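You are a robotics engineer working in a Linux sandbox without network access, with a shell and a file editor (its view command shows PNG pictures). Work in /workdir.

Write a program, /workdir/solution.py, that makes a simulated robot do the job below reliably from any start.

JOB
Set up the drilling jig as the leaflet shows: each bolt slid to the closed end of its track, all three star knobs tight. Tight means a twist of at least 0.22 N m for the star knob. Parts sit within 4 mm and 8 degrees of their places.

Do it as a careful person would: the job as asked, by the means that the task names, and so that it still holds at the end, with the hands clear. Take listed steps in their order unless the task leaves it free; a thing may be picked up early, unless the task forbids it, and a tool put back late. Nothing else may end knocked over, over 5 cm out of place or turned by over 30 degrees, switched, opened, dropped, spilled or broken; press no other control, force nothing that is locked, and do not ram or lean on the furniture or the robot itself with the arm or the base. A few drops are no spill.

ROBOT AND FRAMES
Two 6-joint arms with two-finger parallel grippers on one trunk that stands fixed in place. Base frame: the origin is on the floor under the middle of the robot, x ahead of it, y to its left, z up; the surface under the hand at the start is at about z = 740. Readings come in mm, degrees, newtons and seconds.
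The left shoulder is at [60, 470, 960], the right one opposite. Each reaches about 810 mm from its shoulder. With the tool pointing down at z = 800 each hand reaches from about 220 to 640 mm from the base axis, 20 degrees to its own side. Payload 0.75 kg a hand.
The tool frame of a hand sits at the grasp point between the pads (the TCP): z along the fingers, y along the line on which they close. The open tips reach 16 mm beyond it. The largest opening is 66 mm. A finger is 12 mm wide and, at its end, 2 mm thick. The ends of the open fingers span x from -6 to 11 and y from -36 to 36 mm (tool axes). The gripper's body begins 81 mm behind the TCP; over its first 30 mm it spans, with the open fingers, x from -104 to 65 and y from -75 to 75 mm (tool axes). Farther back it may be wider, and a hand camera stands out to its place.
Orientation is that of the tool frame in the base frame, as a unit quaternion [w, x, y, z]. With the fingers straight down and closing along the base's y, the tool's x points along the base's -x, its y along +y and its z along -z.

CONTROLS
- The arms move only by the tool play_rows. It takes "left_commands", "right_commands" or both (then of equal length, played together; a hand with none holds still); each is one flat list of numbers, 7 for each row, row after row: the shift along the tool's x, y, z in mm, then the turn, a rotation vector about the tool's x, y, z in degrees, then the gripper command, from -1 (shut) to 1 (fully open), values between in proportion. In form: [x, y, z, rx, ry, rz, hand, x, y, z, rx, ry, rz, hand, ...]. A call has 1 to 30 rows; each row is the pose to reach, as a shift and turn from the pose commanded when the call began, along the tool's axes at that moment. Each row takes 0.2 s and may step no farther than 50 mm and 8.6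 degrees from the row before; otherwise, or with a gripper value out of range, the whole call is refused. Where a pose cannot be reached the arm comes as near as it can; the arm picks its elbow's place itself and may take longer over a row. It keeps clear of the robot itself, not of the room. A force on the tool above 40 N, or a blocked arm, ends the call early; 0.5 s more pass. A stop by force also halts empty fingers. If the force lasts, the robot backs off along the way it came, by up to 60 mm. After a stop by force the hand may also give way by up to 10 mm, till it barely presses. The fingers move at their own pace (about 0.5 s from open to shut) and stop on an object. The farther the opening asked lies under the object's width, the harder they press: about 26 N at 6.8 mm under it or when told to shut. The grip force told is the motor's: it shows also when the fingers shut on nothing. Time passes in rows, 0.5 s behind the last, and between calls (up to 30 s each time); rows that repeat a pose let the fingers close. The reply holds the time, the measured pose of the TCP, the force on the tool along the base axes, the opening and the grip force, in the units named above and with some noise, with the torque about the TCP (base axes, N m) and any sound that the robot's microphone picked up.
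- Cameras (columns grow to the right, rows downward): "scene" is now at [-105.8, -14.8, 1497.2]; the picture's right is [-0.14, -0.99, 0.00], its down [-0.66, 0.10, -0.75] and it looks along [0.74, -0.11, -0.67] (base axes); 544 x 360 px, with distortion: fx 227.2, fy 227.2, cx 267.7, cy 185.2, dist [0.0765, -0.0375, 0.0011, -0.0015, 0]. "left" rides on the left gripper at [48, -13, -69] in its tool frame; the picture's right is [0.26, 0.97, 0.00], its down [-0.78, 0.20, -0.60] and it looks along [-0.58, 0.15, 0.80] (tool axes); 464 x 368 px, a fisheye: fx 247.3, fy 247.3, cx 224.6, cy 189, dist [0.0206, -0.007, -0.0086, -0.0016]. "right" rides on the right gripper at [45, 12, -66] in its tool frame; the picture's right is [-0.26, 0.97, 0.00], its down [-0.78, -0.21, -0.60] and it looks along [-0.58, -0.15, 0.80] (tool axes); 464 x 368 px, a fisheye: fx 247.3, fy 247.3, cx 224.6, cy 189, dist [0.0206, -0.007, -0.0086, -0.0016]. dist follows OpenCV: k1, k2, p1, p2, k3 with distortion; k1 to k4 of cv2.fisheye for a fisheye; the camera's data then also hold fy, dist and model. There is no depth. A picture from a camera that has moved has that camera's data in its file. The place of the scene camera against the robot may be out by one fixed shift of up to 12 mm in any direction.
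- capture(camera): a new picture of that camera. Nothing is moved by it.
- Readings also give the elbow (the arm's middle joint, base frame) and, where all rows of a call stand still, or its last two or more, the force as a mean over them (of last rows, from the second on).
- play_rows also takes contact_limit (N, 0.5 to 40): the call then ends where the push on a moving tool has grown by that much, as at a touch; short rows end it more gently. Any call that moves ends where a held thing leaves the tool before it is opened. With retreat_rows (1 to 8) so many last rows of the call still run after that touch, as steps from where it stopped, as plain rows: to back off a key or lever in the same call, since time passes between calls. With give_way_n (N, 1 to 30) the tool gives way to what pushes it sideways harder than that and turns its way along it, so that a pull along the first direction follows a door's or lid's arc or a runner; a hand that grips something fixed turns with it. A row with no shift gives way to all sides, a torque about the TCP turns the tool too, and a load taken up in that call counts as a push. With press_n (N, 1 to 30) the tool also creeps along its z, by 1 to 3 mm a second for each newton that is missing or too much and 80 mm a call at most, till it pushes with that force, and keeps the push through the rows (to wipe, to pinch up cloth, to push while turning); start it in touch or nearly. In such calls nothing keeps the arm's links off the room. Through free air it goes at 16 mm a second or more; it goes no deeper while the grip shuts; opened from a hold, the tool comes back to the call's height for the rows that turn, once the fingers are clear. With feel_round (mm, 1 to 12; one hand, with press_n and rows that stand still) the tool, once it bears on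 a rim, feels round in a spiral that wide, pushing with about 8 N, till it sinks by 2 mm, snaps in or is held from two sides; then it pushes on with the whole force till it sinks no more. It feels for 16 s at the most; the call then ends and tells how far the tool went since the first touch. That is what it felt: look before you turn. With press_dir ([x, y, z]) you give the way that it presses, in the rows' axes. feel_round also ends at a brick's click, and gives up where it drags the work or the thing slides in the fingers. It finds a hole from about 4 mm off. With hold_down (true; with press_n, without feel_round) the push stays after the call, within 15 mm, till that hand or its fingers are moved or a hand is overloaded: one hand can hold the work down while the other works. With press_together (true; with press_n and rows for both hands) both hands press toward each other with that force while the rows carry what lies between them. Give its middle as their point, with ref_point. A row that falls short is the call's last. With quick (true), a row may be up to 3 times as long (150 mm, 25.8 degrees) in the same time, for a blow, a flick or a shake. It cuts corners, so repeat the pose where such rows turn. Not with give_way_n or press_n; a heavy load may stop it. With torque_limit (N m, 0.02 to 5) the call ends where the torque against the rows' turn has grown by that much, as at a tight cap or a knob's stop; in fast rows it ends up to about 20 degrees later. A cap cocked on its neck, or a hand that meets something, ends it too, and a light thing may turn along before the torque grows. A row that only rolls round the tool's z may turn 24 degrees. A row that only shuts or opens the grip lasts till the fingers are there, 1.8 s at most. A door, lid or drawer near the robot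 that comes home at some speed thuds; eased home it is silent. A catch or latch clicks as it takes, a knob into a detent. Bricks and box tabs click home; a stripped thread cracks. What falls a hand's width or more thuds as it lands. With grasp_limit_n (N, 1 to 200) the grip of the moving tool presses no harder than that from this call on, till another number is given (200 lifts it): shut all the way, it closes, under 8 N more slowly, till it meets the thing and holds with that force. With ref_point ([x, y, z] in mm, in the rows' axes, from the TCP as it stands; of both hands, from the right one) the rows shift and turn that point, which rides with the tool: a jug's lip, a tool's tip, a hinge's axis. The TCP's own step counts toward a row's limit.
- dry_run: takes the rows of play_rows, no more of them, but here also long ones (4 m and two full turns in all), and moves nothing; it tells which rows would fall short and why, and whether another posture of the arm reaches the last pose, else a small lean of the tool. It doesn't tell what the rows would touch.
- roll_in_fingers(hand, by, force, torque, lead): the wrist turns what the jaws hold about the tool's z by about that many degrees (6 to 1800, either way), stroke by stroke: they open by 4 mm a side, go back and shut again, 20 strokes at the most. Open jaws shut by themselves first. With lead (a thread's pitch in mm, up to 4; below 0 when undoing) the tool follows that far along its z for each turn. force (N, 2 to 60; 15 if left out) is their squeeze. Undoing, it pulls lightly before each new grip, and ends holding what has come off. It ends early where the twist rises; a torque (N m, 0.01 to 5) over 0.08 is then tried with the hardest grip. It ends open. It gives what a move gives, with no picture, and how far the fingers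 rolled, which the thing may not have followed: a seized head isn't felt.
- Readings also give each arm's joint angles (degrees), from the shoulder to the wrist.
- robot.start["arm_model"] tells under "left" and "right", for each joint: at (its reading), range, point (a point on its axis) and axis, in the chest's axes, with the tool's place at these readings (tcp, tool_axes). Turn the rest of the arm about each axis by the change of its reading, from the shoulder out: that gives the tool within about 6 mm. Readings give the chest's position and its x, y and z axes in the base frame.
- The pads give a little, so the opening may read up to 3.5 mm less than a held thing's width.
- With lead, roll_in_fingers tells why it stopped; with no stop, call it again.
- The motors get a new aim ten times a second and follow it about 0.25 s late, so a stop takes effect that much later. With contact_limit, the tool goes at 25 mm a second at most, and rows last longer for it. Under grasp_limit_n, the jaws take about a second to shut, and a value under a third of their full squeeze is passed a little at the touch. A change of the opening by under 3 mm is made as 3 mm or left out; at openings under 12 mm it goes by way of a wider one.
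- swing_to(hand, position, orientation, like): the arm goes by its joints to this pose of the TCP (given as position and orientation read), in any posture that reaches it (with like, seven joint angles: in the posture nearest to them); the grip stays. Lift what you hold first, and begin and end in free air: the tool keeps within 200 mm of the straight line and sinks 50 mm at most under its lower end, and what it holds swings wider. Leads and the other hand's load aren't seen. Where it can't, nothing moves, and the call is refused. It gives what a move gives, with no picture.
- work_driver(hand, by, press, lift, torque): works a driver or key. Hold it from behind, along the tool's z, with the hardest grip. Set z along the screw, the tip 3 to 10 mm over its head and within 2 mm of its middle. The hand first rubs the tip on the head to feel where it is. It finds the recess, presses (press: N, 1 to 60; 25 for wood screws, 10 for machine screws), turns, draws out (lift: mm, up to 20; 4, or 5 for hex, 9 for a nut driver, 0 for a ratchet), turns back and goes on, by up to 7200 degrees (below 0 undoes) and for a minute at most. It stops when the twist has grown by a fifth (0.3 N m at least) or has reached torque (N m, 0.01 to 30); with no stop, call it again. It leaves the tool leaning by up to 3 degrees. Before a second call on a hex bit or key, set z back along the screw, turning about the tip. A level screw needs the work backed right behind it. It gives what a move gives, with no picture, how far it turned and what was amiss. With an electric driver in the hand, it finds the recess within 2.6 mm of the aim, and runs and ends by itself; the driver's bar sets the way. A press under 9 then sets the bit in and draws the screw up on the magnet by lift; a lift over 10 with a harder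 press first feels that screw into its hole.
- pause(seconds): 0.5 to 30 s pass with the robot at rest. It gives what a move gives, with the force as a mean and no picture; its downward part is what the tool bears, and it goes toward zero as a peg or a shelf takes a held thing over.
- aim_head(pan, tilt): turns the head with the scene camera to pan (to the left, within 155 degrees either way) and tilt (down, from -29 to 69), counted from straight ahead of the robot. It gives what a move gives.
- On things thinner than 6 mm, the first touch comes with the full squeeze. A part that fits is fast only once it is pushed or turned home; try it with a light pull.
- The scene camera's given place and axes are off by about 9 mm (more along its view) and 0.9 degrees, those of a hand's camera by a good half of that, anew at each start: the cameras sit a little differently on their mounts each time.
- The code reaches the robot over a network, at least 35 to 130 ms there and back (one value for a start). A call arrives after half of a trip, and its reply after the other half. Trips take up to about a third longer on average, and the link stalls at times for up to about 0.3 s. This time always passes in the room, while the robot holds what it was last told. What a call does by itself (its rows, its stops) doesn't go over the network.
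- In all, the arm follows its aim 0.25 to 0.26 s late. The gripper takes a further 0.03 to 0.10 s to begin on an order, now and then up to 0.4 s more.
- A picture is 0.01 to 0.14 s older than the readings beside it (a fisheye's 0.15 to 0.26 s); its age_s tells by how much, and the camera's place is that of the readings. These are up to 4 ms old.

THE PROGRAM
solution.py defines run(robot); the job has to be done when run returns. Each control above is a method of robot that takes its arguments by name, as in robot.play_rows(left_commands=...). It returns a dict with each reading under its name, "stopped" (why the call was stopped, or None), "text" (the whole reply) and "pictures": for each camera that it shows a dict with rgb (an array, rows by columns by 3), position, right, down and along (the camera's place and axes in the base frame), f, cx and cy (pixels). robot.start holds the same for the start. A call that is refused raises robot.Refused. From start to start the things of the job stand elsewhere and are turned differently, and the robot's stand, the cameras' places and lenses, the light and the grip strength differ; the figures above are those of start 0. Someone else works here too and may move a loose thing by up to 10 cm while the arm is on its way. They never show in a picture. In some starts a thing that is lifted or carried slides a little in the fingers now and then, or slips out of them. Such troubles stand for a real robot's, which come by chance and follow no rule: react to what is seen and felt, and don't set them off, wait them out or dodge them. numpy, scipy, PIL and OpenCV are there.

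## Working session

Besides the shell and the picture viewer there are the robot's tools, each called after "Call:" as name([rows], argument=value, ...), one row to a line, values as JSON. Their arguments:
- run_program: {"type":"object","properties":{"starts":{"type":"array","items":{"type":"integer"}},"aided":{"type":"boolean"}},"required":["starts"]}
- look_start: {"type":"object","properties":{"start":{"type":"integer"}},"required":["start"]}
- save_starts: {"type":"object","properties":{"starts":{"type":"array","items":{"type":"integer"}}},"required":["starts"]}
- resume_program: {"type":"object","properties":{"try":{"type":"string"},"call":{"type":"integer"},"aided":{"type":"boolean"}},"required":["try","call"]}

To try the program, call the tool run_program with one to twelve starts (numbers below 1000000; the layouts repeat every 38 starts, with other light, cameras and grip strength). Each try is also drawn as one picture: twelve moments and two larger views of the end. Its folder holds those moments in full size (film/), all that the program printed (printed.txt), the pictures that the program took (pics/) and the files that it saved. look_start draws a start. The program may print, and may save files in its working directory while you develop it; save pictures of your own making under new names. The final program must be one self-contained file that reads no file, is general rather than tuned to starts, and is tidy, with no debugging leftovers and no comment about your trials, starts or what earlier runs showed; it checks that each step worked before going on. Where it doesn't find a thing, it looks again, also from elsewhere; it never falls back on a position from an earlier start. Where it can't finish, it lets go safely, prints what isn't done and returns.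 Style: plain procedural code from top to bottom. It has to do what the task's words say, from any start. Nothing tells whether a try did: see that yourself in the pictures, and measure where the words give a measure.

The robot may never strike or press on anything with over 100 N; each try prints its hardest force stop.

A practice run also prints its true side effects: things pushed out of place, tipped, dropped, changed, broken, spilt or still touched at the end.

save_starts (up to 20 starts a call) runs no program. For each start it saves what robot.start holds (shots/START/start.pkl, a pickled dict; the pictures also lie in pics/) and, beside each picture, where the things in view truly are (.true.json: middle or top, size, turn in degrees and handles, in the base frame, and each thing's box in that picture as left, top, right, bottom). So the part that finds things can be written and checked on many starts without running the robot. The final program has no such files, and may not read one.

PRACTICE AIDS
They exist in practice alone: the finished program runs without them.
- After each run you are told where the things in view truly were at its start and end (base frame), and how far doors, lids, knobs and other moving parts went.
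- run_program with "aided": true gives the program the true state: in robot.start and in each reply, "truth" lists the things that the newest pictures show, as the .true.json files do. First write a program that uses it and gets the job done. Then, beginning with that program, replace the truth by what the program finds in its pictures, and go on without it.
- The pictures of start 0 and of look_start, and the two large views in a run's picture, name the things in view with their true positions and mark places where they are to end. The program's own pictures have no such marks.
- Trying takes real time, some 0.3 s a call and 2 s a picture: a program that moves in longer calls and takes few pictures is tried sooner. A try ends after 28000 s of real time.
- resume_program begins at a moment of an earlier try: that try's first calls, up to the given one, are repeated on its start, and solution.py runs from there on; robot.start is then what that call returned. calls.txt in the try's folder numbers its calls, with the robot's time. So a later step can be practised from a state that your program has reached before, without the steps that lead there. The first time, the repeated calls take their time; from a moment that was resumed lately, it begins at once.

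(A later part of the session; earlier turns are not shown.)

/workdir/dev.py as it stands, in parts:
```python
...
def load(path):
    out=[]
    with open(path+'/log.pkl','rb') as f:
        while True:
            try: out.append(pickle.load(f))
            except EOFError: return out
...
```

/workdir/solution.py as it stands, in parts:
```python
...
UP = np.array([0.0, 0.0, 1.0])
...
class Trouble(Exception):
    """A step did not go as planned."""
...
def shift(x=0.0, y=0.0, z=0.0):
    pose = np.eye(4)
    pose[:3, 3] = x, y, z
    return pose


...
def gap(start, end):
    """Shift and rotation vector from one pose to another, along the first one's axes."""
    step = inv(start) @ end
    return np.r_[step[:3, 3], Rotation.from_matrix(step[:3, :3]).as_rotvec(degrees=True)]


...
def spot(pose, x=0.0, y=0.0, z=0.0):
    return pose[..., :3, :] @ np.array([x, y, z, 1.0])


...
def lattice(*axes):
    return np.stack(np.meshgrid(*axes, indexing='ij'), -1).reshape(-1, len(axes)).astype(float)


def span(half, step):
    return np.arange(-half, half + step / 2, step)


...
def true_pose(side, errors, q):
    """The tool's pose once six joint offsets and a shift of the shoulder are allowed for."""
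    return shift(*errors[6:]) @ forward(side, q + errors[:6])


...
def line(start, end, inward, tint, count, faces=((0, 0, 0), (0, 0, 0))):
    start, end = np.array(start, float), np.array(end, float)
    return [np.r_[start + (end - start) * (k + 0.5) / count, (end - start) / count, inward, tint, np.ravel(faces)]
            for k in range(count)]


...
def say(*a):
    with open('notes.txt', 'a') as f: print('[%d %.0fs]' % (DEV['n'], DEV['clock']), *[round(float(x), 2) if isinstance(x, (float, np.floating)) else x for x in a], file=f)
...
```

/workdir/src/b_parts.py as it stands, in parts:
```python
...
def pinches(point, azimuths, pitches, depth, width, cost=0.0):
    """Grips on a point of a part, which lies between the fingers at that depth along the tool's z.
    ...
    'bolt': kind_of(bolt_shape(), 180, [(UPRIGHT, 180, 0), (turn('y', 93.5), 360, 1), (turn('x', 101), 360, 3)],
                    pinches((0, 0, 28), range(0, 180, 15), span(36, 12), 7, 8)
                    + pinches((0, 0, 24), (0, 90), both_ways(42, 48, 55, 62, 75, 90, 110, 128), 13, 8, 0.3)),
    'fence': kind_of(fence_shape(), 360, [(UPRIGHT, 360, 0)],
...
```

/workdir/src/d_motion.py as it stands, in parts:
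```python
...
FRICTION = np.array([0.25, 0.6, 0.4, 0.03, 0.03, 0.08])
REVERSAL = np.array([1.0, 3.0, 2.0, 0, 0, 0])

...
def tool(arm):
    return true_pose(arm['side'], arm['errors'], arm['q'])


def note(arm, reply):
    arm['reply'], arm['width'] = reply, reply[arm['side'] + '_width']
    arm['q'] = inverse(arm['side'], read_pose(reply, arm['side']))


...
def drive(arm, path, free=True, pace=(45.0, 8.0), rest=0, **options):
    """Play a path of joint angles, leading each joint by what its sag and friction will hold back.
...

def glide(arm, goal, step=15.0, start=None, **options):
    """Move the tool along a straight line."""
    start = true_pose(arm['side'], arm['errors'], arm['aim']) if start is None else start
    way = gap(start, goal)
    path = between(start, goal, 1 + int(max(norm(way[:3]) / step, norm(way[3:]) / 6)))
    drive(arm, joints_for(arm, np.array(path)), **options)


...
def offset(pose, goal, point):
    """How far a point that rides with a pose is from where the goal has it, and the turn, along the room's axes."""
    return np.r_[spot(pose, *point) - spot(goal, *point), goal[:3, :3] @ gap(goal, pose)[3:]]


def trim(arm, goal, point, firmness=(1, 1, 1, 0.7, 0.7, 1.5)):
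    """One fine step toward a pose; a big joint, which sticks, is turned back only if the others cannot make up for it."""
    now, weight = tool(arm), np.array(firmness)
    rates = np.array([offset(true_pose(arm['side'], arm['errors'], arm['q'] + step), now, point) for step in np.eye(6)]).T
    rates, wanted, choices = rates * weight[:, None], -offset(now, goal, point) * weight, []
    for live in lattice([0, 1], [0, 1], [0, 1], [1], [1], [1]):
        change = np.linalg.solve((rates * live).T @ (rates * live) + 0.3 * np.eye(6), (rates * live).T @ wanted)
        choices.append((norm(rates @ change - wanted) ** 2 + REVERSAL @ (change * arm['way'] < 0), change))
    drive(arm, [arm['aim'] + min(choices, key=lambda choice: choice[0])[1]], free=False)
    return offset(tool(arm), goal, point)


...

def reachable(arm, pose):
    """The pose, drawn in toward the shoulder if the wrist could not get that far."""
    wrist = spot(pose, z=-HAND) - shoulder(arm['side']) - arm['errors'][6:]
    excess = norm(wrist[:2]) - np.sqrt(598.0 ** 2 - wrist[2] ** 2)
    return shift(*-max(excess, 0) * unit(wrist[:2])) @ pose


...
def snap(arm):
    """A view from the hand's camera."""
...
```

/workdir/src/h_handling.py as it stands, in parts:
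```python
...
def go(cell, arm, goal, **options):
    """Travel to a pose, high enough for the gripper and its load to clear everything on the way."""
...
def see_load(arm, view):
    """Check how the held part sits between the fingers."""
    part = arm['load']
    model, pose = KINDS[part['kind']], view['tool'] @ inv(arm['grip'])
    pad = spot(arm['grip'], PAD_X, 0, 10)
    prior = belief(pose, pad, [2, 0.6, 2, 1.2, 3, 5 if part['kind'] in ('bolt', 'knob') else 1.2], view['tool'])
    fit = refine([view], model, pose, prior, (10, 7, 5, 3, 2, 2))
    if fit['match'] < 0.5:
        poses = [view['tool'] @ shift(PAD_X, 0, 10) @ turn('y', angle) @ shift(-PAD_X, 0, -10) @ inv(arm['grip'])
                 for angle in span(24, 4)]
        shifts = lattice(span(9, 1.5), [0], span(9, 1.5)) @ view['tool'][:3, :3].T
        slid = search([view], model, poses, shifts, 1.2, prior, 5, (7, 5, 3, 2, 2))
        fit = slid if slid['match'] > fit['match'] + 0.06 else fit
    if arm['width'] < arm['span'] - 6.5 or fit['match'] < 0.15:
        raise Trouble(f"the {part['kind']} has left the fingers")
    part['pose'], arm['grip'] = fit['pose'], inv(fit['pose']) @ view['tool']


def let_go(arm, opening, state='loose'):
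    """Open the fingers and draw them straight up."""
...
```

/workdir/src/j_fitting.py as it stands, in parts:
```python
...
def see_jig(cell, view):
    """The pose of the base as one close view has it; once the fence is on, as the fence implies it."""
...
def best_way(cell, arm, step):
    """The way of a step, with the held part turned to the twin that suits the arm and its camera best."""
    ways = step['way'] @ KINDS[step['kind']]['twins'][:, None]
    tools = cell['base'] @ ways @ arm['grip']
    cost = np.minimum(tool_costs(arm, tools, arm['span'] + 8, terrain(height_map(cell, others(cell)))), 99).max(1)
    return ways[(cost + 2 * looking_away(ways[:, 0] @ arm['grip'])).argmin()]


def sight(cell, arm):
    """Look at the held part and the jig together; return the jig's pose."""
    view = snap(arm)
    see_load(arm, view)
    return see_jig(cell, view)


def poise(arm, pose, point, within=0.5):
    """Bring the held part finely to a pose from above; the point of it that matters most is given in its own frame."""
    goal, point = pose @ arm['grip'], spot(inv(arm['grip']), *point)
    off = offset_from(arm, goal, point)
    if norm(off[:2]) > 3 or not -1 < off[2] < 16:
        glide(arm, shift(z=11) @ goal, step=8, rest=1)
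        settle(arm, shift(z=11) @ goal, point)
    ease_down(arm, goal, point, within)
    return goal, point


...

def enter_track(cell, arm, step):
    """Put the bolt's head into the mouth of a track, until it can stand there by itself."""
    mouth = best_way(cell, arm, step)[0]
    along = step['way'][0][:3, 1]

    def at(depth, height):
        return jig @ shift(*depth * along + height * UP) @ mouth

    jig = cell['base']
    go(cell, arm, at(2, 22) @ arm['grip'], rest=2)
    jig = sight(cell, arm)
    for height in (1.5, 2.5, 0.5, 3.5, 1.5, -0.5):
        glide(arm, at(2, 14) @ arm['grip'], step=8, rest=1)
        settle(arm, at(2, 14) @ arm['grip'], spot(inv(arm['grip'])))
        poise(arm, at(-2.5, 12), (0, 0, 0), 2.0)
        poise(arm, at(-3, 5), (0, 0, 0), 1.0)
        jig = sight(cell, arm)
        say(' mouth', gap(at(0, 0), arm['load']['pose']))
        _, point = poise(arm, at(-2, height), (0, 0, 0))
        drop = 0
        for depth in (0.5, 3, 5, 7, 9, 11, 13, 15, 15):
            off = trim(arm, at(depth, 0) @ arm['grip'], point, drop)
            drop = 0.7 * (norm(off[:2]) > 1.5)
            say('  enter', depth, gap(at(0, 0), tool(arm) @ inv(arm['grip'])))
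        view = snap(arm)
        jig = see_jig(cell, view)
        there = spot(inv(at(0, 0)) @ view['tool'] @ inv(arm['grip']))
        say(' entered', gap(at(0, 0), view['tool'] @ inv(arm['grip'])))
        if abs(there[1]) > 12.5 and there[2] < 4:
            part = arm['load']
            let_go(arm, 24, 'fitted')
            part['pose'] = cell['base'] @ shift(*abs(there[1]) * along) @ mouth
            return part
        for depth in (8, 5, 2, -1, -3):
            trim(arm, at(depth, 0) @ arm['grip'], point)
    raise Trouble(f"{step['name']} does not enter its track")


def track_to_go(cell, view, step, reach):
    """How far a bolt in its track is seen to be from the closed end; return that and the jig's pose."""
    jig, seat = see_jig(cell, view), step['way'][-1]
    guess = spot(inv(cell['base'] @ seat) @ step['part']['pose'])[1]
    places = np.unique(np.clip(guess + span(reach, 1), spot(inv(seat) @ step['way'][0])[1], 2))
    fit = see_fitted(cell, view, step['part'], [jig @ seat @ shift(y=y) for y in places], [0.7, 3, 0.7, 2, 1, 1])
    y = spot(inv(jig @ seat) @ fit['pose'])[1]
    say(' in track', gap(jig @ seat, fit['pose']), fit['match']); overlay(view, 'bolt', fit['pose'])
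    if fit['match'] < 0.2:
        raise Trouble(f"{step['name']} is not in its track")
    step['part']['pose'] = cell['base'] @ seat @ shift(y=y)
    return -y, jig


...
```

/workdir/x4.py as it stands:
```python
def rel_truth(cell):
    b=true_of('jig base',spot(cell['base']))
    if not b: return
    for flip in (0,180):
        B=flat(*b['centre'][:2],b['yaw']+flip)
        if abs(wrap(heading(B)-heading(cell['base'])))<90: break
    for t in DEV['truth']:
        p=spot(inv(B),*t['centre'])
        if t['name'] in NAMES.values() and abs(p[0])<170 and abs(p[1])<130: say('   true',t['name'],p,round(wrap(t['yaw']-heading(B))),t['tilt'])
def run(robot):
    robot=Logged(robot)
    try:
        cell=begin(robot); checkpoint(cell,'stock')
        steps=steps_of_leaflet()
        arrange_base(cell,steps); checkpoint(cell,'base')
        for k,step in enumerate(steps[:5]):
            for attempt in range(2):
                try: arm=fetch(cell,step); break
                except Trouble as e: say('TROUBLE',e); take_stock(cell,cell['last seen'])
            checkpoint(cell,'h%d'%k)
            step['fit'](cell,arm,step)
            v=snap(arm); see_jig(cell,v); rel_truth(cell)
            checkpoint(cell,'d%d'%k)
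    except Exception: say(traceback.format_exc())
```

```bash
cd /workdir && python -c "
import pickle,numpy as np
np.set_printoptions(precision=1,suppress=True,linewidth=200)
for s in (0,1):
    o=pickle.load(open(f'runs/021_start{s}/out.pkl','rb'))
    for h in (0,1):
        a=np.array([[x[4],*x[5]] for x in o if x[0]==h])
        print('H' if h else 'V'); print(np.sqrt((a**2).mean(0))); print(np.abs(a).max(0))
"; sed -n 1,50p runs/021_start0/notes.txt
```

```text
V
[[0.7 0.6 0.9 0.6 0.5 0.2]
 [0.7 0.8 1.5 0.6 0.5 0.2]
 [0.9 0.9 1.7 0.6 0.5 0.2]
 [0.6 0.7 1.3 0.8 0.6 0.1]]
[[1.7 1.7 2.1 1.8 1.2 0.2]
 [1.5 1.5 2.9 1.5 1.3 0.3]
 [2.4 1.7 3.5 1.9 0.9 0.5]
 [1.1 1.6 2.2 2.2 1.5 0.4]]
H
[[0.7 0.5 0.5 0.8 1.3 0.1]
 [0.8 0.5 0.6 0.9 1.4 0.2]
 [0.5 0.7 0.7 1.  1.5 0.2]
 [0.7 0.7 0.6 1.1 1.6 0.2]]
[[2.  1.2 0.8 1.5 2.1 0.3]
 [1.5 0.8 1.2 2.1 2.5 0.3]
 [0.9 1.5 1.3 2.3 3.1 0.5]
 [1.7 1.5 1.  2.5 3.2 0.3]]
V
[[1.  0.8 1.2 0.7 0.5 0.2]
 [0.9 0.7 1.4 0.7 0.6 0.1]
 [0.9 1.2 1.7 0.8 0.6 0.1]
 [0.6 0.6 1.2 0.7 0.8 0.1]]
[[2.6 1.7 3.3 1.6 1.  0.5]
 [1.9 1.8 2.4 1.8 1.3 0.3]
 [2.  3.2 3.4 2.  1.2 0.3]
 [1.2 1.1 2.7 1.7 1.4 0.3]]
H
[[0.4 0.4 0.5 0.6 0.9 0.2]
 [0.6 0.8 0.7 0.8 1.1 0.2]
 [0.6 0.6 0.7 0.7 1.1 0.2]
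 [0.6 0.7 0.5 0.7 1.1 0.2]]
[[0.5 0.7 1.1 1.1 1.9 0.4]
 [1.4 1.6 2.  1.3 2.3 0.4]
 [1.3 1.3 1.7 1.3 2.5 0.4]
 [1.2 1.4 1.1 1.2 2.4 0.4]]
[3 8s] V 452.81 -0.63 0 [-0.1  0.3  0.5 -0.2 -0.   0.1]
[4 9s]    st [-0.6  1.  -0.9  0.1  0.5  0.1]
[5 10s]    st [-1.   1.3 -0.6  0.2  0.7  0.1]
[6 10s]    st [ 1.  -1.2  1.2 -0.4  0.2 -0. ]
[7 11s]    st [ 0.3 -0.1  0.3 -0.4  0.2 -0. ]
[8 12s]    st [ 0.2 -0.   0.8 -0.5  0.2 -0. ]
[9 13s]    st+ [-1.4  2.  -1.8  0.2  0.7 -0. ]
[10 14s]    st+ [ 1.4 -1.2  0.5 -0.3  0.3 -0. ]
[11 15s]    st+ [ 1.7 -1.7  0.7 -0.4  0.2 -0. ]
[16 22s] H 489.97 3.41 -101.6 [-0.4 -1.9 -0.9 -0.   0.2 -0.6]
[17 23s]    st [-0.4  1.1 -1.9  0.1  0.2  0. ]
[18 24s]    st [ 0.1 -0.  -0.4 -0.2  0.2 -0.1]
[19 24s]    st [-0.2  0.1  0.8 -0.2  0.2 -0.1]
[20 25s]    st [ 0.8  0.   0.9 -0.2  0.2 -0.1]
[21 26s]    st [-0.5  0.3  0.2 -0.3  0.3  0. ]
[22 27s]    st [-0.9  0.5  0.  -0.3  0.3  0. ]
[23 28s]    st+ [-1.2  0.3  0.  -0.3  0.3  0. ]
[24 29s]    st+ [-0.  -0.4  0.1 -0.2 -0.1 -0.3]
[29 35s] V 540.31 3.41 0 [ 0.6 -0.3  0.4 -0.  -0.   0.2]
[30 36s]    st [ 0.7 -0.4  0.  -0.2 -0.2  0.2]
[31 36s]    st [-0.6 -0.5  0.1 -0.2  0.2 -0.5]
[32 37s]    st [-1.3  1.  -1.3  0.3  0.6 -0.3]
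[33 38s]    st [0.1 0.3 0.2 0.1 0.2 0.2]
[34 39s]    st [ 1.3 -0.2 -0.5 -0.1 -0.2  0.2]
[35 40s]    st+ [ 0.1 -0.2 -0.8 -0.1  0.   0.2]
[36 41s]    st+ [-0.   0.7 -1.7  0.   0.1 -0. ]
[37 42s]    st+ [-0.4 -0.  -0.2 -0.2  0.2 -0.1]
[42 49s] H 415.73 -0.72 40.43 [ 0.2 -0.6  0.3  0.3 -0.  -0. ]
[43 50s]    st [-1.1 -0.9  0.   0.1 -0.1 -0. ]
[44 51s]    st [ 0.3  1.1 -1.1  0.3 -0.  -0. ]
[45 52s]    st [-0.1 -1.1  0.4 -0.5 -0.5  0.1]
[46 52s]    st [-0.2 -0.3 -0.1 -0.5 -0.5  0.1]
[47 53s]    st [-0.   0.7 -0.7 -0.5 -0.5  0.1]
[48 54s]    st [ 0.6  0.2  0.1 -0.4 -0.7 -0. ]
[53 60s] V 490.45 2.07 0 [ 1.1  0.7  0.   0.1 -0.2 -0.2]
[54 61s]    st [-0.2  1.  -1.5  0.4  0.3 -0. ]
[55 62s]    st [-0.3  0.3  0.1  0.3  0.4 -0. ]
[56 63s]    st [ 0.7 -1.9  0.8 -0.2 -0.1  0.1]
[57 64s]    st [-0.4 -0.  -1.  -0.2  0.   0.1]
[58 64s]    st [-0.6 -0.   1.1 -0.2  0.   0.1]
[59 65s]    st+ [-1.1  0.8 -1.1  0.1  0.1 -0. ]
[60 66s]    st+ [ 0.5  1.3 -1.6  0.2 -0.3 -0. ]
[61 67s]    st+ [ 1.  -0.  -0.5  0.  -0.3 -0.2]
[66 75s] H 603.63 14.96 -87.24 [-2.3 -6.  -1.1 -0.2  0.4 -0.2]
[67 76s]    st [-1.5  0.3 -1.6  0.5  0.5  0.1]
[68 77s]    st [ 1.1  0.9 -0.6  0.1 -0.2  0.3]
[69 78s]    st [-0.8 -0.5 -0.2  0.2  0.  -0.2]
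[70 79s]    st [-0.4  1.3  0.3 -0.   0.1  0. ]
[71 80s]    st [-1.5 -1.4  1.  -0.2  0.1 -0.2]
[72 80s]    st [ 1.5  0.1  1.  -0.7 -0.5 -0. ]
```

```bash
cd /workdir && cat src/c_vision.py && cat n.sh v.py build.py
```

```text
# ---------------------------------------------------------------- pictures and fitting

CHANNELS = np.array([[1 / 3, 1 / 3, 1 / 3], [0.5, 0.5, -1], [1, -1, 0]], np.float32)


def given_place(picture):
    """The camera's pose as the robot reports it."""
    pose = shift(*picture['position'])
    u, _, v = np.linalg.svd(np.array([picture['right'], picture['down'], picture['along']]).T)
    pose[:3, :3] = u @ v
    return pose


def project(view, points):
    """Pixels of points given in the camera's frame."""
    x, y, z = np.moveaxis(points, -1, 0)
    k = [float(c) for c in view['dist']]
    if view['model'] == 'fisheye':
        r = np.sqrt(x * x + y * y) + 1e-6
        angle = np.minimum(np.arctan2(r, z), 1.35)
        a2 = angle * angle
        scale = angle * (1 + a2 * (k[0] + a2 * (k[1] + a2 * (k[2] + a2 * k[3])))) / r
        u, v = x * scale, y * scale
    else:
        a, b = x / z, y / z
        r2 = np.minimum(a * a + b * b, 3)
        scale = 1 + r2 * (k[0] + r2 * (k[1] + r2 * k[4]))
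        u = a * scale + 2 * k[2] * a * b + k[3] * (r2 + 2 * a * a)
        v = b * scale + k[2] * (r2 + 2 * b * b) + 2 * k[3] * a * b
    return np.stack([view['f'] * u + view['cx'], view['fy'] * v + view['cy']], -1)


def pixels(view, points):
    return project(view, apply(inv(view['eye']), points))


def sample(image, uv):
    return cv2.remap(image, np.ascontiguousarray(uv, np.float32), None, cv2.INTER_LINEAR)


def develop(picture, eye):
    """A view: the picture with its camera's pose, its brightness, yellow and red, and their slopes."""
    view = {key: picture[key] for key in ('rgb', 'f', 'fy', 'cx', 'cy', 'dist', 'model')}
    image = cv2.GaussianBlur(picture['rgb'].astype(np.float32), (0, 0), 0.7)
    level = 8 * (cv2.GaussianBlur(image, (0, 0), 3) + 25)
    view['slopes'] = [cv2.Sobel(image, cv2.CV_32F, a, 1 - a) / level @ CHANNELS.T for a in (1, 0)]
    view['tone'] = np.log(image + 25) @ CHANNELS.T
    view['eye'] = eye
    view['free'] = np.zeros(image.shape[:2], np.float32)
    view['free'][2:-2, 2:-2] = 1
    if view['model'] == 'fisheye':
        v, u = np.indices(image.shape[:2])
        view['free'][np.hypot(u - view['cx'], v - view['cy']) > 248] = 0
    return view


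def mask_fingers(view, mount, width):
    outline = np.array([[-45, 12, -100], [-26, 6, -50], [-2, -0.6, 16.8], [10.5, -0.6, 16.8], [17, 14, -15],
                        [24, 45, -42], [40, 130, -70], [-45, 130, -100]], float)
    dense = np.concatenate([np.linspace(a, b, 12) for a, b in zip(outline, np.roll(outline, -1, 0))])
    for s in (-1, 1):
        uv = project(view, apply(inv(mount), (dense + [0, width / 2, 0]) * [1, s, 1]))
        cv2.fillPoly(view['free'], [np.round(uv).astype(np.int32)], 0)


def blocked(points, rays, length, solids):
    """Whether the rays from the points run through one of the solids within that length."""
    hit = np.zeros(len(points), bool)
    for planes in solids:
        rate = rays @ planes[:, :3].T
        reach = -(points @ planes[:, :3].T + planes[:, 3] + 0.25) / np.where(np.abs(rate) < 1e-9, 1e-9, rate)
        enter = np.where(rate <= -1e-9, reach, 0).max(1)
        hit |= np.maximum(enter, 0) < np.minimum(np.where(rate > -1e-9, reach, 1e9).min(1), length)
    return hit


def showing(view, model, pose, screens=()):
    """The edge points of a shape that a camera can see: place, direction across, tint and length."""
    eye = spot(inv(pose) @ view['eye'])
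    facing = np.einsum('mfk,mk->mf', model['faces'], eye - model['at'])
    crease = (facing > 0).all(1)
    sharp = (model['faces'][:, 0] * model['faces'][:, 1]).sum(1) < 0.5
    keep = np.nonzero(~(facing < 0).all(1) & (~crease | sharp))[0]
    at, crease, plain = model['at'][keep], crease[keep], ~model['faces'][keep].any((1, 2))
    far = norm(eye - at, axis=1)
    rays = (eye - at) / far[:, None]
    crease |= ~plain & blocked(at, -rays, 1e3, model['solids'])
    across = np.cross(model['along'][keep], rays)
    length = norm(across, axis=1) * view['f'] / far
    across = unit(across) * np.where((across * model['inward'][keep]).sum(1) < 0, -1, 1)[:, None]
    weight = np.minimum(length / 4, 1.5) * np.where(crease, model['creases'], 1)
    seen = (weight > 0) & ~blocked(at, rays, far, model['solids'] + [planes @ pose for planes in screens])
    return at[seen], across[seen], (model['tint'][keep] * ~crease[:, None])[seen], weight[seen]


def trace(view, uv, normals, tints, reach):
    """For each point, how far along its normal the likeliest edge lies, and how clear that edge is."""
    steps = span(np.ceil(2 * reach) / 2 + 0.5, 0.5)
    probes = uv[:, None] + steps[:, None] * normals[:, None]
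    du, dv = (sample(slope, probes) for slope in view['slopes'])
    nu, nv = normals[:, 0, None, None], normals[:, 1, None, None]
    over, along, signed = du * nu + dv * nv, dv * nu - du * nv, tints.any(1)[:, None]
    rise = np.where(signed, (over * tints[:, None]).sum(2), norm(over, axis=2))
    skew = np.where(signed, np.abs((along * tints[:, None]).sum(2)), norm(along, axis=2))
    strength = np.maximum(rise - 1.2 * skew, 0) * (sample(view['free'], probes) > 0.5)
    peak = (rise[:, 1:-1] >= rise[:, :-2]) & (rise[:, 1:-1] > rise[:, 2:])
    merit = peak * (strength / (strength + 0.06))[:, 1:-1] * np.exp(-(steps[1:-1] / reach) ** 2)
    row, k = np.arange(len(uv)), merit.argmax(1) + 1
    a, b, c = rise[row, k - 1], rise[row, k], rise[row, k + 1]
    offset = steps[k] + 0.5 * np.clip(0.5 * (a - c) / np.minimum(a - 2 * b + c, -1e-9), -0.5, 0.5)
    found = (strength[row, k] * (merit.max(1) > 0)) ** 2
    return offset, found / (found + 0.025 ** 2)


def refine(views, model, pose, spread, reaches=(8, 5, 3, 2, 2), expected=None, screens=()):
    """Fit a shape to the edges in some views.

    The pose is believed to lie within spread (mm and degrees along its own axes) of the expected one.
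    The result holds the pose, the fit's information and the share of the edges that was found, on the
    whole and in the worst parts of the outline.
    """
    expected = pose if expected is None else expected
    prior = np.diag(1 / np.square(spread)) if np.ndim(spread) == 1 else spread
    for reach in reaches:
        rows = [np.zeros((0, 10))]
        for view in views:
            at, across, tints, weight = showing(view, model, pose, screens)
            camera = inv(view['eye']) @ pose
            uv = project(view, apply(camera, at))
            free = sample(view['free'], uv[None])[0] > 0.9 if len(at) else []
            if not np.any(free):
                continue
            at, across, tints, weight, uv = at[free], across[free], tints[free], weight[free], uv[free]
            rates = np.stack([project(view, apply(camera, at + 0.05 * e)) - uv for e in np.eye(3)], 1) / 0.05
            sight = unit(at - spot(inv(camera)))
            tangent = unit(np.einsum('mk,mku->mu', np.cross(across, sight), rates))
            normals = tangent[:, ::-1] * [1, -1]
            pull = np.einsum('mku,mu->mk', rates, normals)
            sign = np.sign((pull * across).sum(1))[:, None]
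            offset, clear = trace(view, uv, normals * sign, tints, reach)
            bearing = np.arctan2(*(uv - uv.mean(0)).T)
            rows.append(np.c_[pull * sign, np.radians(np.cross(at, pull * sign)), offset, clear, weight, bearing])
        rows = np.concatenate(rows)
        slope, (offset, clear, weight, bearing) = rows[:, :6], rows[:, 6:].T
        step, home = np.zeros(6), gap(pose, expected)
        for scale in np.geomspace(reach / 2, max(0.35, reach / 8), 6):
            trust = weight * clear / (1 + ((slope @ step - offset) / scale) ** 2) / max(scale, 0.5) ** 2 / 8
            information = slope.T @ (slope * trust[:, None])
            step = np.linalg.solve(information + prior, slope.T @ (trust * offset) + prior @ home)
        pose = pose @ nudge(step)
    found, order = weight * clear * np.exp(-(slope @ step - offset) ** 2), np.argsort(bearing)
    sector = (7.999 * np.cumsum(weight[order]) / (weight.sum() + 1e-9)).astype(int)
    shares = np.sort(np.bincount(sector, found[order], 8)) * 8 / (weight.sum() + 2)
    return {'pose': pose, 'match': shares.mean(), 'all round': shares[:3].mean(), 'information': information}


def belief(pose, point, spread, frame=np.eye(4)):
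    """How firmly a pose is believed, from the spread of one of its points and of its attitude along a frame's axes."""
    axes, lever = frame[:3, :3].T @ pose[:3, :3], np.radians(np.cross(np.eye(3), point)).T
    rates = np.block([[axes, axes @ lever], [np.zeros((3, 3)), axes]]) / np.array(spread, float)[:, None]
    return rates.T @ rates


def sweep(views, model, poses, shifts, width, count, screens=()):
    """Score each pose at each shift by the contrast across its edges; return the best few that differ."""
    scores = np.zeros((len(poses), len(shifts)))
    for score, pose in zip(scores, poses):
        seen = np.zeros(len(shifts))
        total = 0.0
        for view in views:
            at, across, tints, weight = showing(view, model, pose, screens)
            if not len(at):
                continue
            chosen = np.searchsorted(np.cumsum(weight), (np.arange(48) + 0.5) / 48 * weight.sum())
            at, across, tints = at[chosen], across[chosen], tints[chosen].astype(np.float32)
            camera = inv(view['eye'])
            probes = apply(camera @ pose, np.r_[at + width * across, at - width * across]).astype(np.float32)
            uv = project(view, probes + (shifts @ camera[:3, :3].T).astype(np.float32)[:, None])
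            tone, free = sample(view['tone'], uv), sample(view['free'], uv)
            step, free = tone[:, :48] - tone[:, 48:], free[:, :48] * free[:, 48:]
            rise = np.where(tints.any(1), np.einsum('smk,mk->sm', step, tints),
                            np.sqrt(np.einsum('smk,smk->sm', step, step)) - 0.04)
            score += (free * rise / (np.abs(rise) + 0.12)).sum(1)
            seen += free.sum(1)
            total += 48
        score /= np.maximum(seen, 0.5 * total + 1)
    best, origins = [], np.array([pose[:3, 3] for pose in poses])[:, None] + shifts
    turns = np.array([pose[:3, :3].ravel() for pose in poses])
    for _ in range(count):
        p, s = np.unravel_index(scores.argmax(), scores.shape)
        best.append((scores[p, s], shift(*shifts[s]) @ poses[p]))
        alike = norm(turns - turns[p], axis=1) < 0.6
        scores[alike[:, None] & (norm(origins - origins[p, s], axis=2) < 3 * width)] = -1
    return best


def search(views, model, poses, shifts, width, spread, count=4, reaches=(10, 6, 4, 3, 2, 2), screens=()):
    """The best fit of a shape that starts from one of many coarse guesses."""
    fits = [refine(views, model, pose, spread, reaches, screens=screens)
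            for _, pose in sweep(views, model, poses, shifts, width, count, screens)]
    return max(fits, key=lambda fit: fit['match'])


#!/bin/bash
# n.sh run from-pattern [lines]
awk -v p="$2" '$0~p{f=1} f' runs/$1/notes.txt | grep -v 'checkpoint\|^ *File\|^ *~\|^ *\^' | cut -c1-${4:-150} | sed -E 's/ +/ /g; s/\[ /[/g; s/ \]/]/g; s/\.([] ])/\1/g; s/^\[([0-9]+) [0-9]+s\]/\1/' | head -n ${3:-90}
from off import *
# v.py run n,n,n [scale half] : crops round the tool tip with fits
run=sys.argv[1]; ns=[int(x) for x in sys.argv[2].split(',')]
scale=float(sys.argv[3]) if len(sys.argv)>3 else 1; half=int(sys.argv[4]) if len(sys.argv)>4 else 0
nofit=len(sys.argv)>5 and sys.argv[5]=='n'; cols=int(sys.argv[6]) if len(sys.argv)>6 else 3
V={v['n']:v for v in views(run)}; F=records(f'runs/{run}/fits.pkl'); ims=[]
for n in ns:
    v=ready(V[n]); m=[] if nofit else [(BASE if k=='base' else KINDS[k],T) for a,k,T in F if a==n]
    ims.append(draw(v,m,scale,spot(v['tool'],0,0,30) if half else None,half))
save('tmp/a.png',tile(ims,min(cols,len(ims))))
import sys,glob
s=''.join(open(f).read() for f in sorted(glob.glob('/workdir/src/[a-y]_*.py')))
open('/workdir/lib.py','w').write(s)
if len(sys.argv)>1:
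    if sys.argv[1]=='final': s+=open('/workdir/src/z_run.py').read()
    else: s+=open('/workdir/devtail.py').read()+'\n'+open(sys.argv[1]).read()
    open('/workdir/solution.py','w').write(s)
```

```bash
cd /workdir && cat src/f_survey.py
```

```text
# ---------------------------------------------------------------- what lies where

CELL, MAP_ORIGIN, MAP_SIZE = 2.0, np.array([100.0, -760.0]), (420, 760)
COUNTS = {'insert': 1, 'bolt': 3, 'fence': 1, 'knob': 3, 'stop': 1}
GRAIN = {'insert': 4.0, 'bolt': 2.0, 'fence': 4.0, 'knob': 3.0, 'stop': 3.5}
CONVINCING = {'insert': 0.36, 'bolt': 0.2, 'fence': 0.36, 'knob': 0.32, 'stop': 0.4}


def cells(points):
    return np.clip(np.round((points[..., :2] - MAP_ORIGIN) / CELL), 0, np.subtract(MAP_SIZE, 1)).astype(np.int32)


def height_at(heights, points):
    index = cells(np.asarray(points))
    return heights[index[..., 0], index[..., 1]]


def footprint(points):
    layer = np.zeros(MAP_SIZE, np.uint8)
    return cv2.fillConvexPoly(layer, cv2.convexHull(np.ascontiguousarray(cells(points)[:, ::-1])), 1) > 0


def widen(heights, radius):
    return cv2.dilate(heights, cv2.getStructuringElement(cv2.MORPH_ELLIPSE, (2 * int(radius / CELL) + 1,) * 2))


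def height_map(cell, parts, with_base=True):
    """The height of the table, the fixtures, the base and some parts, seen from above."""
    heights = np.full(MAP_SIZE, TABLE, np.float32)
    if with_base:
        sunk = [(box(x - 6, x + 6, -100, TRACK_END, 0, 0), 0.5) for x in (-TRACK_X, TRACK_X)]
        sunk += [(box(-x, x, -y, y, 0, 0) + [*POCKET, 0], POCKET_DEPTH) for x, y in ((48, 19), (27, 27))]
        for outline, depth in [(BASE['bodies'][0], 0)] + sunk:
            heights[footprint(apply(cell['base'], outline))] = TABLE + BASE_TOP - depth
    things = [(FIXTURES[name], pose) for name, pose in cell['fixtures'].items()]
    for model, pose in things + [(KINDS[part['kind']], part['pose']) for part in parts]:
        for body in model['bodies']:
            points = apply(pose, body)
            heights = np.maximum(heights, footprint(points) * np.float32(points[:, 2].max()))
    return heights


def others(cell, part=None):
    """The parts that lie about or are fitted, except one."""
    return [other for other in cell['parts'] if other is not part and other['state'] != 'held']


def screens_of(cell, but=None):
    """The solids of all parts but one, in the room's frame."""
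    return [planes @ inv(part['pose']) for part in cell['parts'] if part is not but
            for planes in KINDS[part['kind']]['solids']]


def clearness(view, points, margin=10):
    """How well a view shows some points: 0 where they are hidden or outside it."""
    free = cv2.erode(view['free'], np.ones((2 * margin + 1,) * 2, np.uint8), borderValue=0)
    uv = np.clip(pixels(view, points), -1, 1000)
    return sample(free, uv[:, None])[:, 0] * (200 / norm(points - spot(view['eye']), axis=1)) ** 4


def corner_strength(view):
    du, dv = view['slopes']
    weight = cv2.erode(view['free'], np.ones((5, 5), np.uint8)) / ((du * du + dv * dv).sum(2) + 0.04 ** 2)
    a, b, c = (cv2.GaussianBlur(x.sum(2) * weight, (0, 0), 6) for x in (du * du, du * dv, dv * dv))
    return (a + c) / 2 - np.hypot((a - c) / 2, b)


def redness(view):
    return cv2.GaussianBlur(np.maximum(view['tone'][..., 2] - 0.55, 0) * view['free'], (0, 0), 10)


def leads(cell, views, cue, count):
    """The places over the table where a cue is strongest."""
    points = lattice(np.arange(cell['edge'] + 25, 800, 5), span(580, 5), [TABLE + 20])
    points = points[height_at(height_map(cell, []), points) < TABLE + 60]
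    weights = np.array([clearness(view, points) for view in views])
    values = np.array([sample(cue(view), pixels(view, points)[:, None])[:, 0] for view in views])
    strength = (weights * values).sum(0) / (weights.sum(0) + 0.15)
    found = []
    while len(found) < count and strength.max() > 0.02:
        found.append(points[strength.argmax()])
        strength[norm(points - found[-1], axis=1) < 28] = 0
    return found


def weigh(views, kind, pose, screens=()):
    """Fit a part from a rough pose; its match is taken view by view, as views never quite agree."""
    model, grain = KINDS[kind], GRAIN[kind] * (1.6 if len(views) == 1 else 1)
    prior = belief(pose, model['middle'], [8, 8, 3, 8, 8, 15])
    pose = refine(views, model, pose, prior, (3 * grain, 2 * grain, grain + 1, 3), screens=screens)['pose']
    prior = belief(pose, model['middle'], [2] * 6)
    fits = [refine([view], model, pose, prior, (4, 3, 2), screens=screens) for view in views]
    return {'kind': kind, 'pose': pose, 'state': 'loose', 'match': np.mean([(fit['match'], fit['all round']) for fit in fits])}


def recognise(cell, views, kind, point, radius, but=None):
    """The best fit of a part of one kind that lies, in any way, within a radius of a point."""
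    shown = [clearness(view, np.array([point]), 12)[0] + 1e-9 for view in views]
    views = [views[k] for k in np.argsort(shown)[::-1][:2] if shown[k] > 0.2 * max(shown)]
    ground = height_map(cell, [part for part in others(cell, but) if part['kind'] in ('fence', 'insert')])
    shifts = lattice(span(radius, GRAIN[kind]), span(radius, GRAIN[kind]), [0])
    shifts = shifts[norm(shifts, axis=1) <= radius * 1.15]
    shifts[:, 2] = height_at(ground, shifts + point) - height_at(ground, point)
    poses = shift(*point[:2], height_at(ground, point)) @ resting(kind, 5 if kind == 'fence' else 15)[0]
    guesses = sweep(views, KINDS[kind], poses, shifts, 0.75 * GRAIN[kind], 4)
    parts = [weigh(views, kind, pose) for _, pose in guesses]
    for part in parts:
        part['match'] *= any(clearness(view, centre(part)[None], 8)[0] > 0.05 for view in views)
    return max(parts, key=lambda part: part['match'])


def missing(cell, kind):
    return COUNTS[kind] - sum(part['kind'] == kind for part in cell['parts'])


def taken(cell, point, margin):
    """Whether a point lies at a small part that is known already, or where a closer look showed nothing."""
    places = [centre(part) for part in others(cell) if part['kind'] != 'fence'] + cell['false leads']
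    return any(norm((place - point)[:2]) < margin for place in places)


def explain(cell, views):
    """Fit the large things to some views; return copies of the views without those things' edges."""
    spread, reaches = [12, 12, 3, 1, 1, 4], (20, 14, 9, 6, 4, 3)
    for name, pose in cell['fixtures'].items():
        fit = refine(views, FIXTURES[name], pose, spread, reaches, screens=screens_of(cell))
        if fit['all round'] > 0.1:
            cell['fixtures'][name] = flat(*fit['pose'][:2, 3], heading(fit['pose']))
    things = [(FIXTURES[name], pose) for name, pose in cell['fixtures'].items()] + [(BASE, cell['base'])]
    for part in others(cell):
        if part['kind'] == 'fence':
            if part['state'] == 'loose':
                part['pose'] = refine(views, KINDS['fence'], part['pose'], spread, reaches)['pose']
            things.append((KINDS['fence'], part['pose']))
    edges = [apply(pose, np.r_[model['at'], np.array(convex(model['bodies'][0], ANY, 4))[:, :3]]) for model, pose in things]
    sheet = apply(cell['fixtures']['leaflet'], FIXTURES['leaflet']['at'])
    plain = []
    for view in views:
        unknown = np.ones(view['free'].shape, np.uint8)
        for u, v in pixels(view, np.concatenate(edges)).round().astype(int):
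            cv2.circle(unknown, (u, v), 4, 0, -1)
        cv2.fillPoly(unknown, [pixels(view, sheet).round().astype(np.int32)], 0)
        plain.append(dict(view, slopes=[slope * unknown[..., None] for slope in view['slopes']]))
    return plain


def gather(cell, views):
    """Add the missing small parts that some views show to the list of parts."""
    plain = explain(cell, views)
    tiles = lattice(np.arange(cell['edge'] + 60, 720, 70), span(560, 70), [TABLE])
    shown = np.max([clearness(view, tiles) for view in views], 0)
    tiles = [tiles[k] for k in np.argsort(tiles[:, 1]) if shown[k] > 0.2]
    corners = leads(cell, plain, corner_strength, 12)
    for kind, places, radius in (('stop', leads(cell, views, redness, 2), 21), ('knob', corners, 18),
                                 ('bolt', corners, 22), ('insert', tiles, 44)):
        found = []
        for point in places:
            if sum(part['match'] > CONVINCING[kind] + 0.15 for part in found) >= missing(cell, kind):
                break
            if kind == 'insert' or not taken(cell, point, 26):
                part = recognise(cell, plain if kind == 'insert' else views, kind, point, radius)
                rivals = [other['match'] for other in found if norm(centre(other) - centre(part)) < 20]
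                if part['match'] > max(rivals + [CONVINCING[kind]]) and not taken(cell, centre(part), 18):
                    found = [other for other in found if norm(centre(other) - centre(part)) >= 20] + [part]
        cell['parts'] += sorted(found, key=lambda part: -part['match'])[:missing(cell, kind)]


def table_edge(view):
    """How far ahead the table begins."""
    model = shape(line([0, -450, 0], [0, 450, 0], [1, 0, 0], BRIGHT, 80))
    steps = sweep([view], model, [flat(300, 0, yaw) for yaw in span(6, 1)], lattice(span(120, 3), [0], [0]), 5, 6)
    return max(pose[0, 3] for score, pose in steps if score >= 0.65 * steps[0][0])


def find_large_things(cell, view):
    """Find the boards, the leaflet, the fence and the table's edge; the base shows how far off the camera is."""
    base = in_scene(view, BASE, spot(cell['base']), heading(cell['base']) + span(6, 3))['pose']
    view = dict(view, eye=shift(*spot(cell['base']) - spot(base)) @ view['eye'])
    for name, middle in (('knob board', (500, 300)), ('fence board', (500, -300)), ('leaflet', (820, 0))):
        cell['fixtures'][name] = in_scene(view, FIXTURES[name], (*middle, TABLE), range(-130, -49, 5))['pose']
    cell['edge'] = table_edge(view)
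    fit = in_scene(view, KINDS['fence'], (490, -250, TABLE + BOARD_TOP), range(0, 360, 6))
    if missing(cell, 'fence') and fit['match'] > CONVINCING['fence']:
        cell['parts'].append({'kind': 'fence', 'pose': fit['pose'], 'state': 'loose', 'match': fit['match']})
```

```bash
cd /workdir && python - <<'E'
import re
p='src/d_motion.py'; s=open(p).read()
a=s.index('def trim(arm'); b=s.index('def reachable')
s=s[:a]+'''def trim(arm, goal, point, drop=None):
    """One fine step toward a pose or, with a drop, sideways toward it and down by that much.

    The big joints stick and jump, so they are moved, and above all turned back, only where the wrist cannot do it alone.
    """
    now, weight = tool(arm), np.array([1, 1, 1 if drop is None else 0.6, 0.9, 0.9, 1.5])
    rates = np.array([offset(true_pose(arm['side'], arm['errors'], arm['q'] + step), now, point) for step in np.eye(6)]).T
    wanted = -offset(now, goal, point)
    wanted[2] = wanted[2] if drop is None else -drop
    rates, wanted, choices = rates * weight[:, None], wanted * weight, []
    for live in lattice([0, 1], [0, 1], [0, 1], [1], [1], [1]):
        change = np.linalg.solve((rates * live).T @ (rates * live) + 0.1 * np.eye(6), (rates * live).T @ wanted)
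        choices.append((norm(rates @ change - wanted) ** 2 + STICKING @ live + REVERSAL @ (change * arm['way'] < 0), change))
    drive(arm, [arm['aim'] + min(choices, key=lambda choice: choice[0])[1]], free=False)
    return offset(tool(arm), goal, point)


def ease_down(arm, goal, point, within=0.5):
    """Come down the last millimetres to a pose and line up with it."""
    off = offset(tool(arm), goal, point)
    while off[2] > 1.2:
        before, off = off, trim(arm, goal, point, min(off[2], 5))
        if off[2] > before[2] - 0.3 and off[2] > 3:
            break
    for _ in range(3):
        if norm(off[:2]) > within or abs(off[5]) > 0.6 * within:
            off = trim(arm, goal, point, 0)
    say('   eased', off)
    return off


'''+s[b:]
s=s.replace("REVERSAL = np.array([1.0, 3.0, 2.0, 0, 0, 0])","STICKING, REVERSAL = np.array([0.3, 0.4, 0.4, 0, 0, 0]), np.array([2.0, 5.0, 4.0, 0, 0, 0])")
open(p,'w').write(s)

p='src/j_fitting.py'; s=open(p).read()
s=s.replace('offset_from(arm, ','offset(tool(arm), ')
a=s.index('def enter_track'); b=s.index('def track_to_go')
s=s[:a]+'''def enter_track(cell, arm, step):
    """Put the bolt's head into the mouth of a track, until it can stand there by itself."""
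    mouth = best_way(cell, arm, step)[0]
    along = step['way'][0][:3, 1]

    def at(depth, height):
        return jig @ shift(*depth * along + height * UP) @ mouth

    jig = cell['base']
    go(cell, arm, at(-12, 20) @ arm['grip'], rest=2)
    jig = sight(cell, arm)
    for height in (0, 1.5, -1.5, 3, 0, -3):
        point = spot(inv(arm['grip']))
        glide(arm, at(-18, height + 9) @ arm['grip'], step=8, rest=1)
        glide(arm, at(-11, height + 6) @ arm['grip'], step=4, rest=1)
        trim(arm, at(-8, height + 5) @ arm['grip'], point)
        jig = sight(cell, arm)
        point = spot(inv(arm['grip']))
        say(' mouth', gap(at(0, 0), arm['load']['pose']))
        for depth, over in ((-5, 4), (-2.5, 3), (0, 2.2), (2.5, 1.2), (5, 0.2)):
            trim(arm, at(depth, height + over) @ arm['grip'], point)
            say('  enter', depth, gap(at(0, 0), tool(arm) @ inv(arm['grip'])))
        glide(arm, shift(*11 * jig[:3, :3] @ along) @ aimed(arm), step=3, rest=2, free=False)
        view = snap(arm)
        jig = see_jig(cell, view)
        there = spot(inv(at(0, 0)) @ view['tool'] @ inv(arm['grip']))
        say(' entered', gap(at(0, 0), view['tool'] @ inv(arm['grip'])))
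        if abs(there[1]) > 11.5 and abs(there[2]) < 3.5:
            part = arm['load']
            let_go(arm, 24, 'fitted')
            part['pose'] = cell['base'] @ shift(*abs(there[1]) * along) @ mouth
            return part
        glide(arm, shift(*-24 * jig[:3, :3] @ along) @ aimed(arm), step=4, rest=1, free=False)
    raise Trouble(f"{step['name']} does not enter its track")


'''+s[b:]
open(p,'w').write(s)

p='src/d_motion.py'; s=open(p).read()
s=s.replace('''def note(arm, reply):''','''def aimed(arm):
    """Where the tool would be if nothing held it back."""
    return true_pose(arm['side'], arm['errors'], arm['aim'])


def note(arm, reply):''')
s=s.replace('''def glide(arm, goal, step=15.0, start=None, **options):
    """Move the tool along a straight line."""
    start = true_pose(arm['side'], arm['errors'], arm['aim']) if start is None else start
''','''def glide(arm, goal, step=15.0, **options):
    """Move the tool along a straight line."""
    start = aimed(arm)
''')
open(p,'w').write(s)

p='src/b_parts.py'; s=open(p).read()
s=s.replace('''pinches((0, 0, 28), range(0, 180, 15), span(36, 12), 7, 8)
''','''pinches((0, 0, 28), range(0, 180, 15), range(-36, 13, 12), 7, 8)
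                    + pinches((0, 0, 28), range(0, 180, 30), (24, 36), 7, 8, 0.3)
''')
open(p,'w').write(s)

p='src/h_handling.py'; s=open(p).read()
s=s.replace("fit = slid if slid['match'] > fit['match'] + 0.06 else fit","fit = slid if slid['match'] > max(fit['match'] + 0.1, 0.45) else fit")
open(p,'w').write(s)
E
sed -i 's/steps\[:5\]/steps/' x4.py; python build.py x4.py; python -c "import ast;ast.parse(open('solution.py').read())"
```

```text
(no output)
```

Call:
run_program(starts=[1,4,5,6], aided=true)

```text
start 1: the program ran to its end; ended at 1164 s after 460 calls; force stops 0; side effects: none; picture: runs/022_start1/film.png
truly, at the start (base frame, mm): jig base middle [555.0, 80.0, 753.0], turned -90.0 degrees; backing insert middle [445.0, -380.0, 745.0], turned 4.0 degrees; jig fence middle [500.0, -169.0, 765.0], turned 180.0 degrees; fence stop middle [516.0, -296.0, 760.0], turned 159.0 degrees; track bolt middle [411.0, 339.0, 769.0], turned -32.0 degrees; track bolt middle [456.0, 385.0, 769.0], turned 44.0 degrees; track bolt middle [590.0, 322.0, 769.0], turned -90.0 degrees; star knob middle [442.0, 292.0, 767.0], turned 83.0 degrees; star knob middle [515.0, 398.0, 767.0], turned 90.0 degrees; star knob middle [574.0, 396.0, 767.0], turned 67.0 degrees; knob board middle [515.0, 360.0, 744.0], turned -90.0 degrees
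truly, at the end (base frame, mm): jig base middle [369.0, 120.0, 753.0], turned -98.0 degrees; backing insert middle [325.0, 106.0, 760.0], turned 82.0 degrees; jig fence middle [415.0, 112.0, 782.0], turned -98.0 degrees; fence stop middle [387.0, 152.0, 792.0], turned -102.0 degrees; star knob middle [394.0, 151.0, 841.0], turned 50.0 degrees; star knob middle [448.0, 209.0, 809.0], turned -72.0 degrees; star knob middle [423.0, 11.0, 809.0], turned -135.0 degrees; knob board middle [515.0, 360.0, 744.0], turned -90.0 degrees; fence board middle [500.0, -220.0, 761.0], turned -90.0 degrees; leaflet middle [817.0, 155.0, 873.0], turned -87.0 degrees

start 4: the program ran to its end; ended at 311 s after 206 calls; force stops 0; side effects: jig bolt0 is still touched; picture: runs/022_start4/film.png
truly, at the start (base frame, mm): jig base middle [547.0, 44.0, 753.0], turned -8.0 degrees; backing insert middle [521.0, -382.0, 754.0], turned 44.0 degrees; jig fence middle [546.0, -216.0, 765.0], turned -161.0 degrees; fence stop middle [394.0, -407.0, 755.0], turned 120.0 degrees; track bolt middle [506.0, 220.0, 769.0], turned -63.0 degrees; track bolt middle [565.0, 222.0, 769.0], turned -90.0 degrees; track bolt middle [640.0, 222.0, 769.0], turned -90.0 degrees; star knob middle [471.0, 270.0, 767.0], turned 14.0 degrees; star knob middle [565.0, 298.0, 767.0], turned 90.0 degrees; star knob middle [689.0, 339.0, 758.0], turned -8.0 degrees; knob board middle [565.0, 260.0, 744.0], turned -90.0 degrees
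truly, at the end (base frame, mm): jig base middle [415.0, 14.0, 752.0], turned 5.0 degrees; backing insert middle [439.0, -26.0, 760.0], turned 95.0 degrees; jig fence middle [546.0, -216.0, 765.0], turned -161.0 degrees; fence stop middle [394.0, -407.0, 755.0], turned 120.0 degrees; track bolt middle [329.0, -123.0, 774.0], turned -173.0 degrees; track bolt middle [565.0, 223.0, 769.0], turned -90.0 degrees; track bolt middle [640.0, 223.0, 769.0], turned -90.0 degrees; star knob middle [471.0, 270.0, 767.0], turned 14.0 degrees; star knob middle [565.0, 298.0, 767.0], turned 90.0 degrees; star knob middle [689.0, 339.0, 758.0], turned -8.0 degrees; fence board middle [550.0, -320.0, 761.0], turned -90.0 degrees

start 5: the program ran to its end; ended at 351 s after 232 calls; force stops 0; side effects: none; picture: runs/022_start5/film.png
truly, at the start (base frame, mm): jig base middle [514.0, 125.0, 753.0], turned -177.0 degrees; jig fence middle [491.0, -170.0, 765.0], turned 179.0 degrees; fence stop middle [480.0, -272.0, 760.0], turned 99.0 degrees; track bolt middle [440.0, 323.0, 769.0], turned -90.0 degrees; track bolt middle [515.0, 323.0, 769.0], turned -90.0 degrees; star knob middle [439.0, 368.0, 767.0], turned 41.0 degrees; star knob middle [525.0, 271.0, 758.0], turned -10.0 degrees; star knob middle [590.0, 398.0, 767.0], turned 90.0 degrees; knob board middle [515.0, 360.0, 744.0], turned -90.0 degrees; fence board middle [490.0, -220.0, 761.0], turned -91.0 degrees
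truly, at the end (base frame, mm): jig base middle [397.0, 93.0, 753.0], turned -148.0 degrees; backing insert middle [358.0, 117.0, 760.0], turned 122.0 degrees; jig fence middle [423.0, 55.0, 782.0], turned -148.0 degrees; track bolt middle [349.0, -18.0, 778.0], turned 32.0 degrees; track bolt middle [518.0, 89.0, 778.0], turned -148.0 degrees; track bolt middle [562.0, 320.0, 769.0], turned -116.0 degrees; star knob middle [439.0, 368.0, 767.0], turned 41.0 degrees; star knob middle [517.0, 278.0, 758.0], turned -30.0 degrees; star knob middle [590.0, 398.0, 767.0], turned 90.0 degrees; knob board middle [515.0, 360.0, 744.0], turned -90.0 degrees; fence board middle [490.0, -220.0, 761.0], turned -91.0 degrees; leaflet middle [818.0, 13.0, 873.0], turned -84.0 degrees

start 6: the program ran to its end; ended at 1015 s after 430 calls; force stops 0; side effects: jig knob2 on the floor; picture: runs/022_start6/film.png
truly, at the start (base frame, mm): jig base middle [474.0, 27.0, 753.0], turned 50.0 degrees; backing insert middle [583.0, -403.0, 750.0], turned -46.0 degrees; jig fence middle [500.0, -219.0, 765.0], turned -180.0 degrees; fence stop middle [497.0, -319.0, 760.0], turned -128.0 degrees; track bolt middle [436.0, 296.0, 769.0], turned -113.0 degrees; track bolt middle [515.0, 273.0, 769.0], turned -90.0 degrees; track bolt middle [567.0, 270.0, 769.0], turned 50.0 degrees; star knob middle [455.0, 345.0, 767.0], turned 114.0 degrees; star knob middle [515.0, 348.0, 767.0], turned 90.0 degrees; star knob middle [620.0, 374.0, 767.0], turned 106.0 degrees; knob board middle [515.0, 310.0, 744.0], turned -90.0 degrees; fence board middle [500.0, -270.0, 761.0], turned -90.0 degrees
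truly, at the end (base frame, mm): jig base middle [424.0, 20.0, 753.0], turned 48.0 degrees; backing insert middle [469.0, 7.0, 761.0], turned 48.0 degrees; jig fence middle [389.0, 48.0, 781.0], turned 46.0 degrees; fence stop middle [386.0, -4.0, 792.0], turned 40.0 degrees; star knob middle [380.0, 2.0, 841.0], turned -140.0 degrees; star knob middle [427.0, 112.0, 804.0], turned -38.0 degrees; star knob middle [197.0, 185.0, 16.0], turned 17.0 degrees; fence board middle [500.0, -270.0, 761.0], turned -90.0 degrees; knob board middle [515.0, 310.0, 744.0], turned -90.0 degrees; leaflet middle [809.0, 28.0, 873.0], turned -86.0 degrees
```

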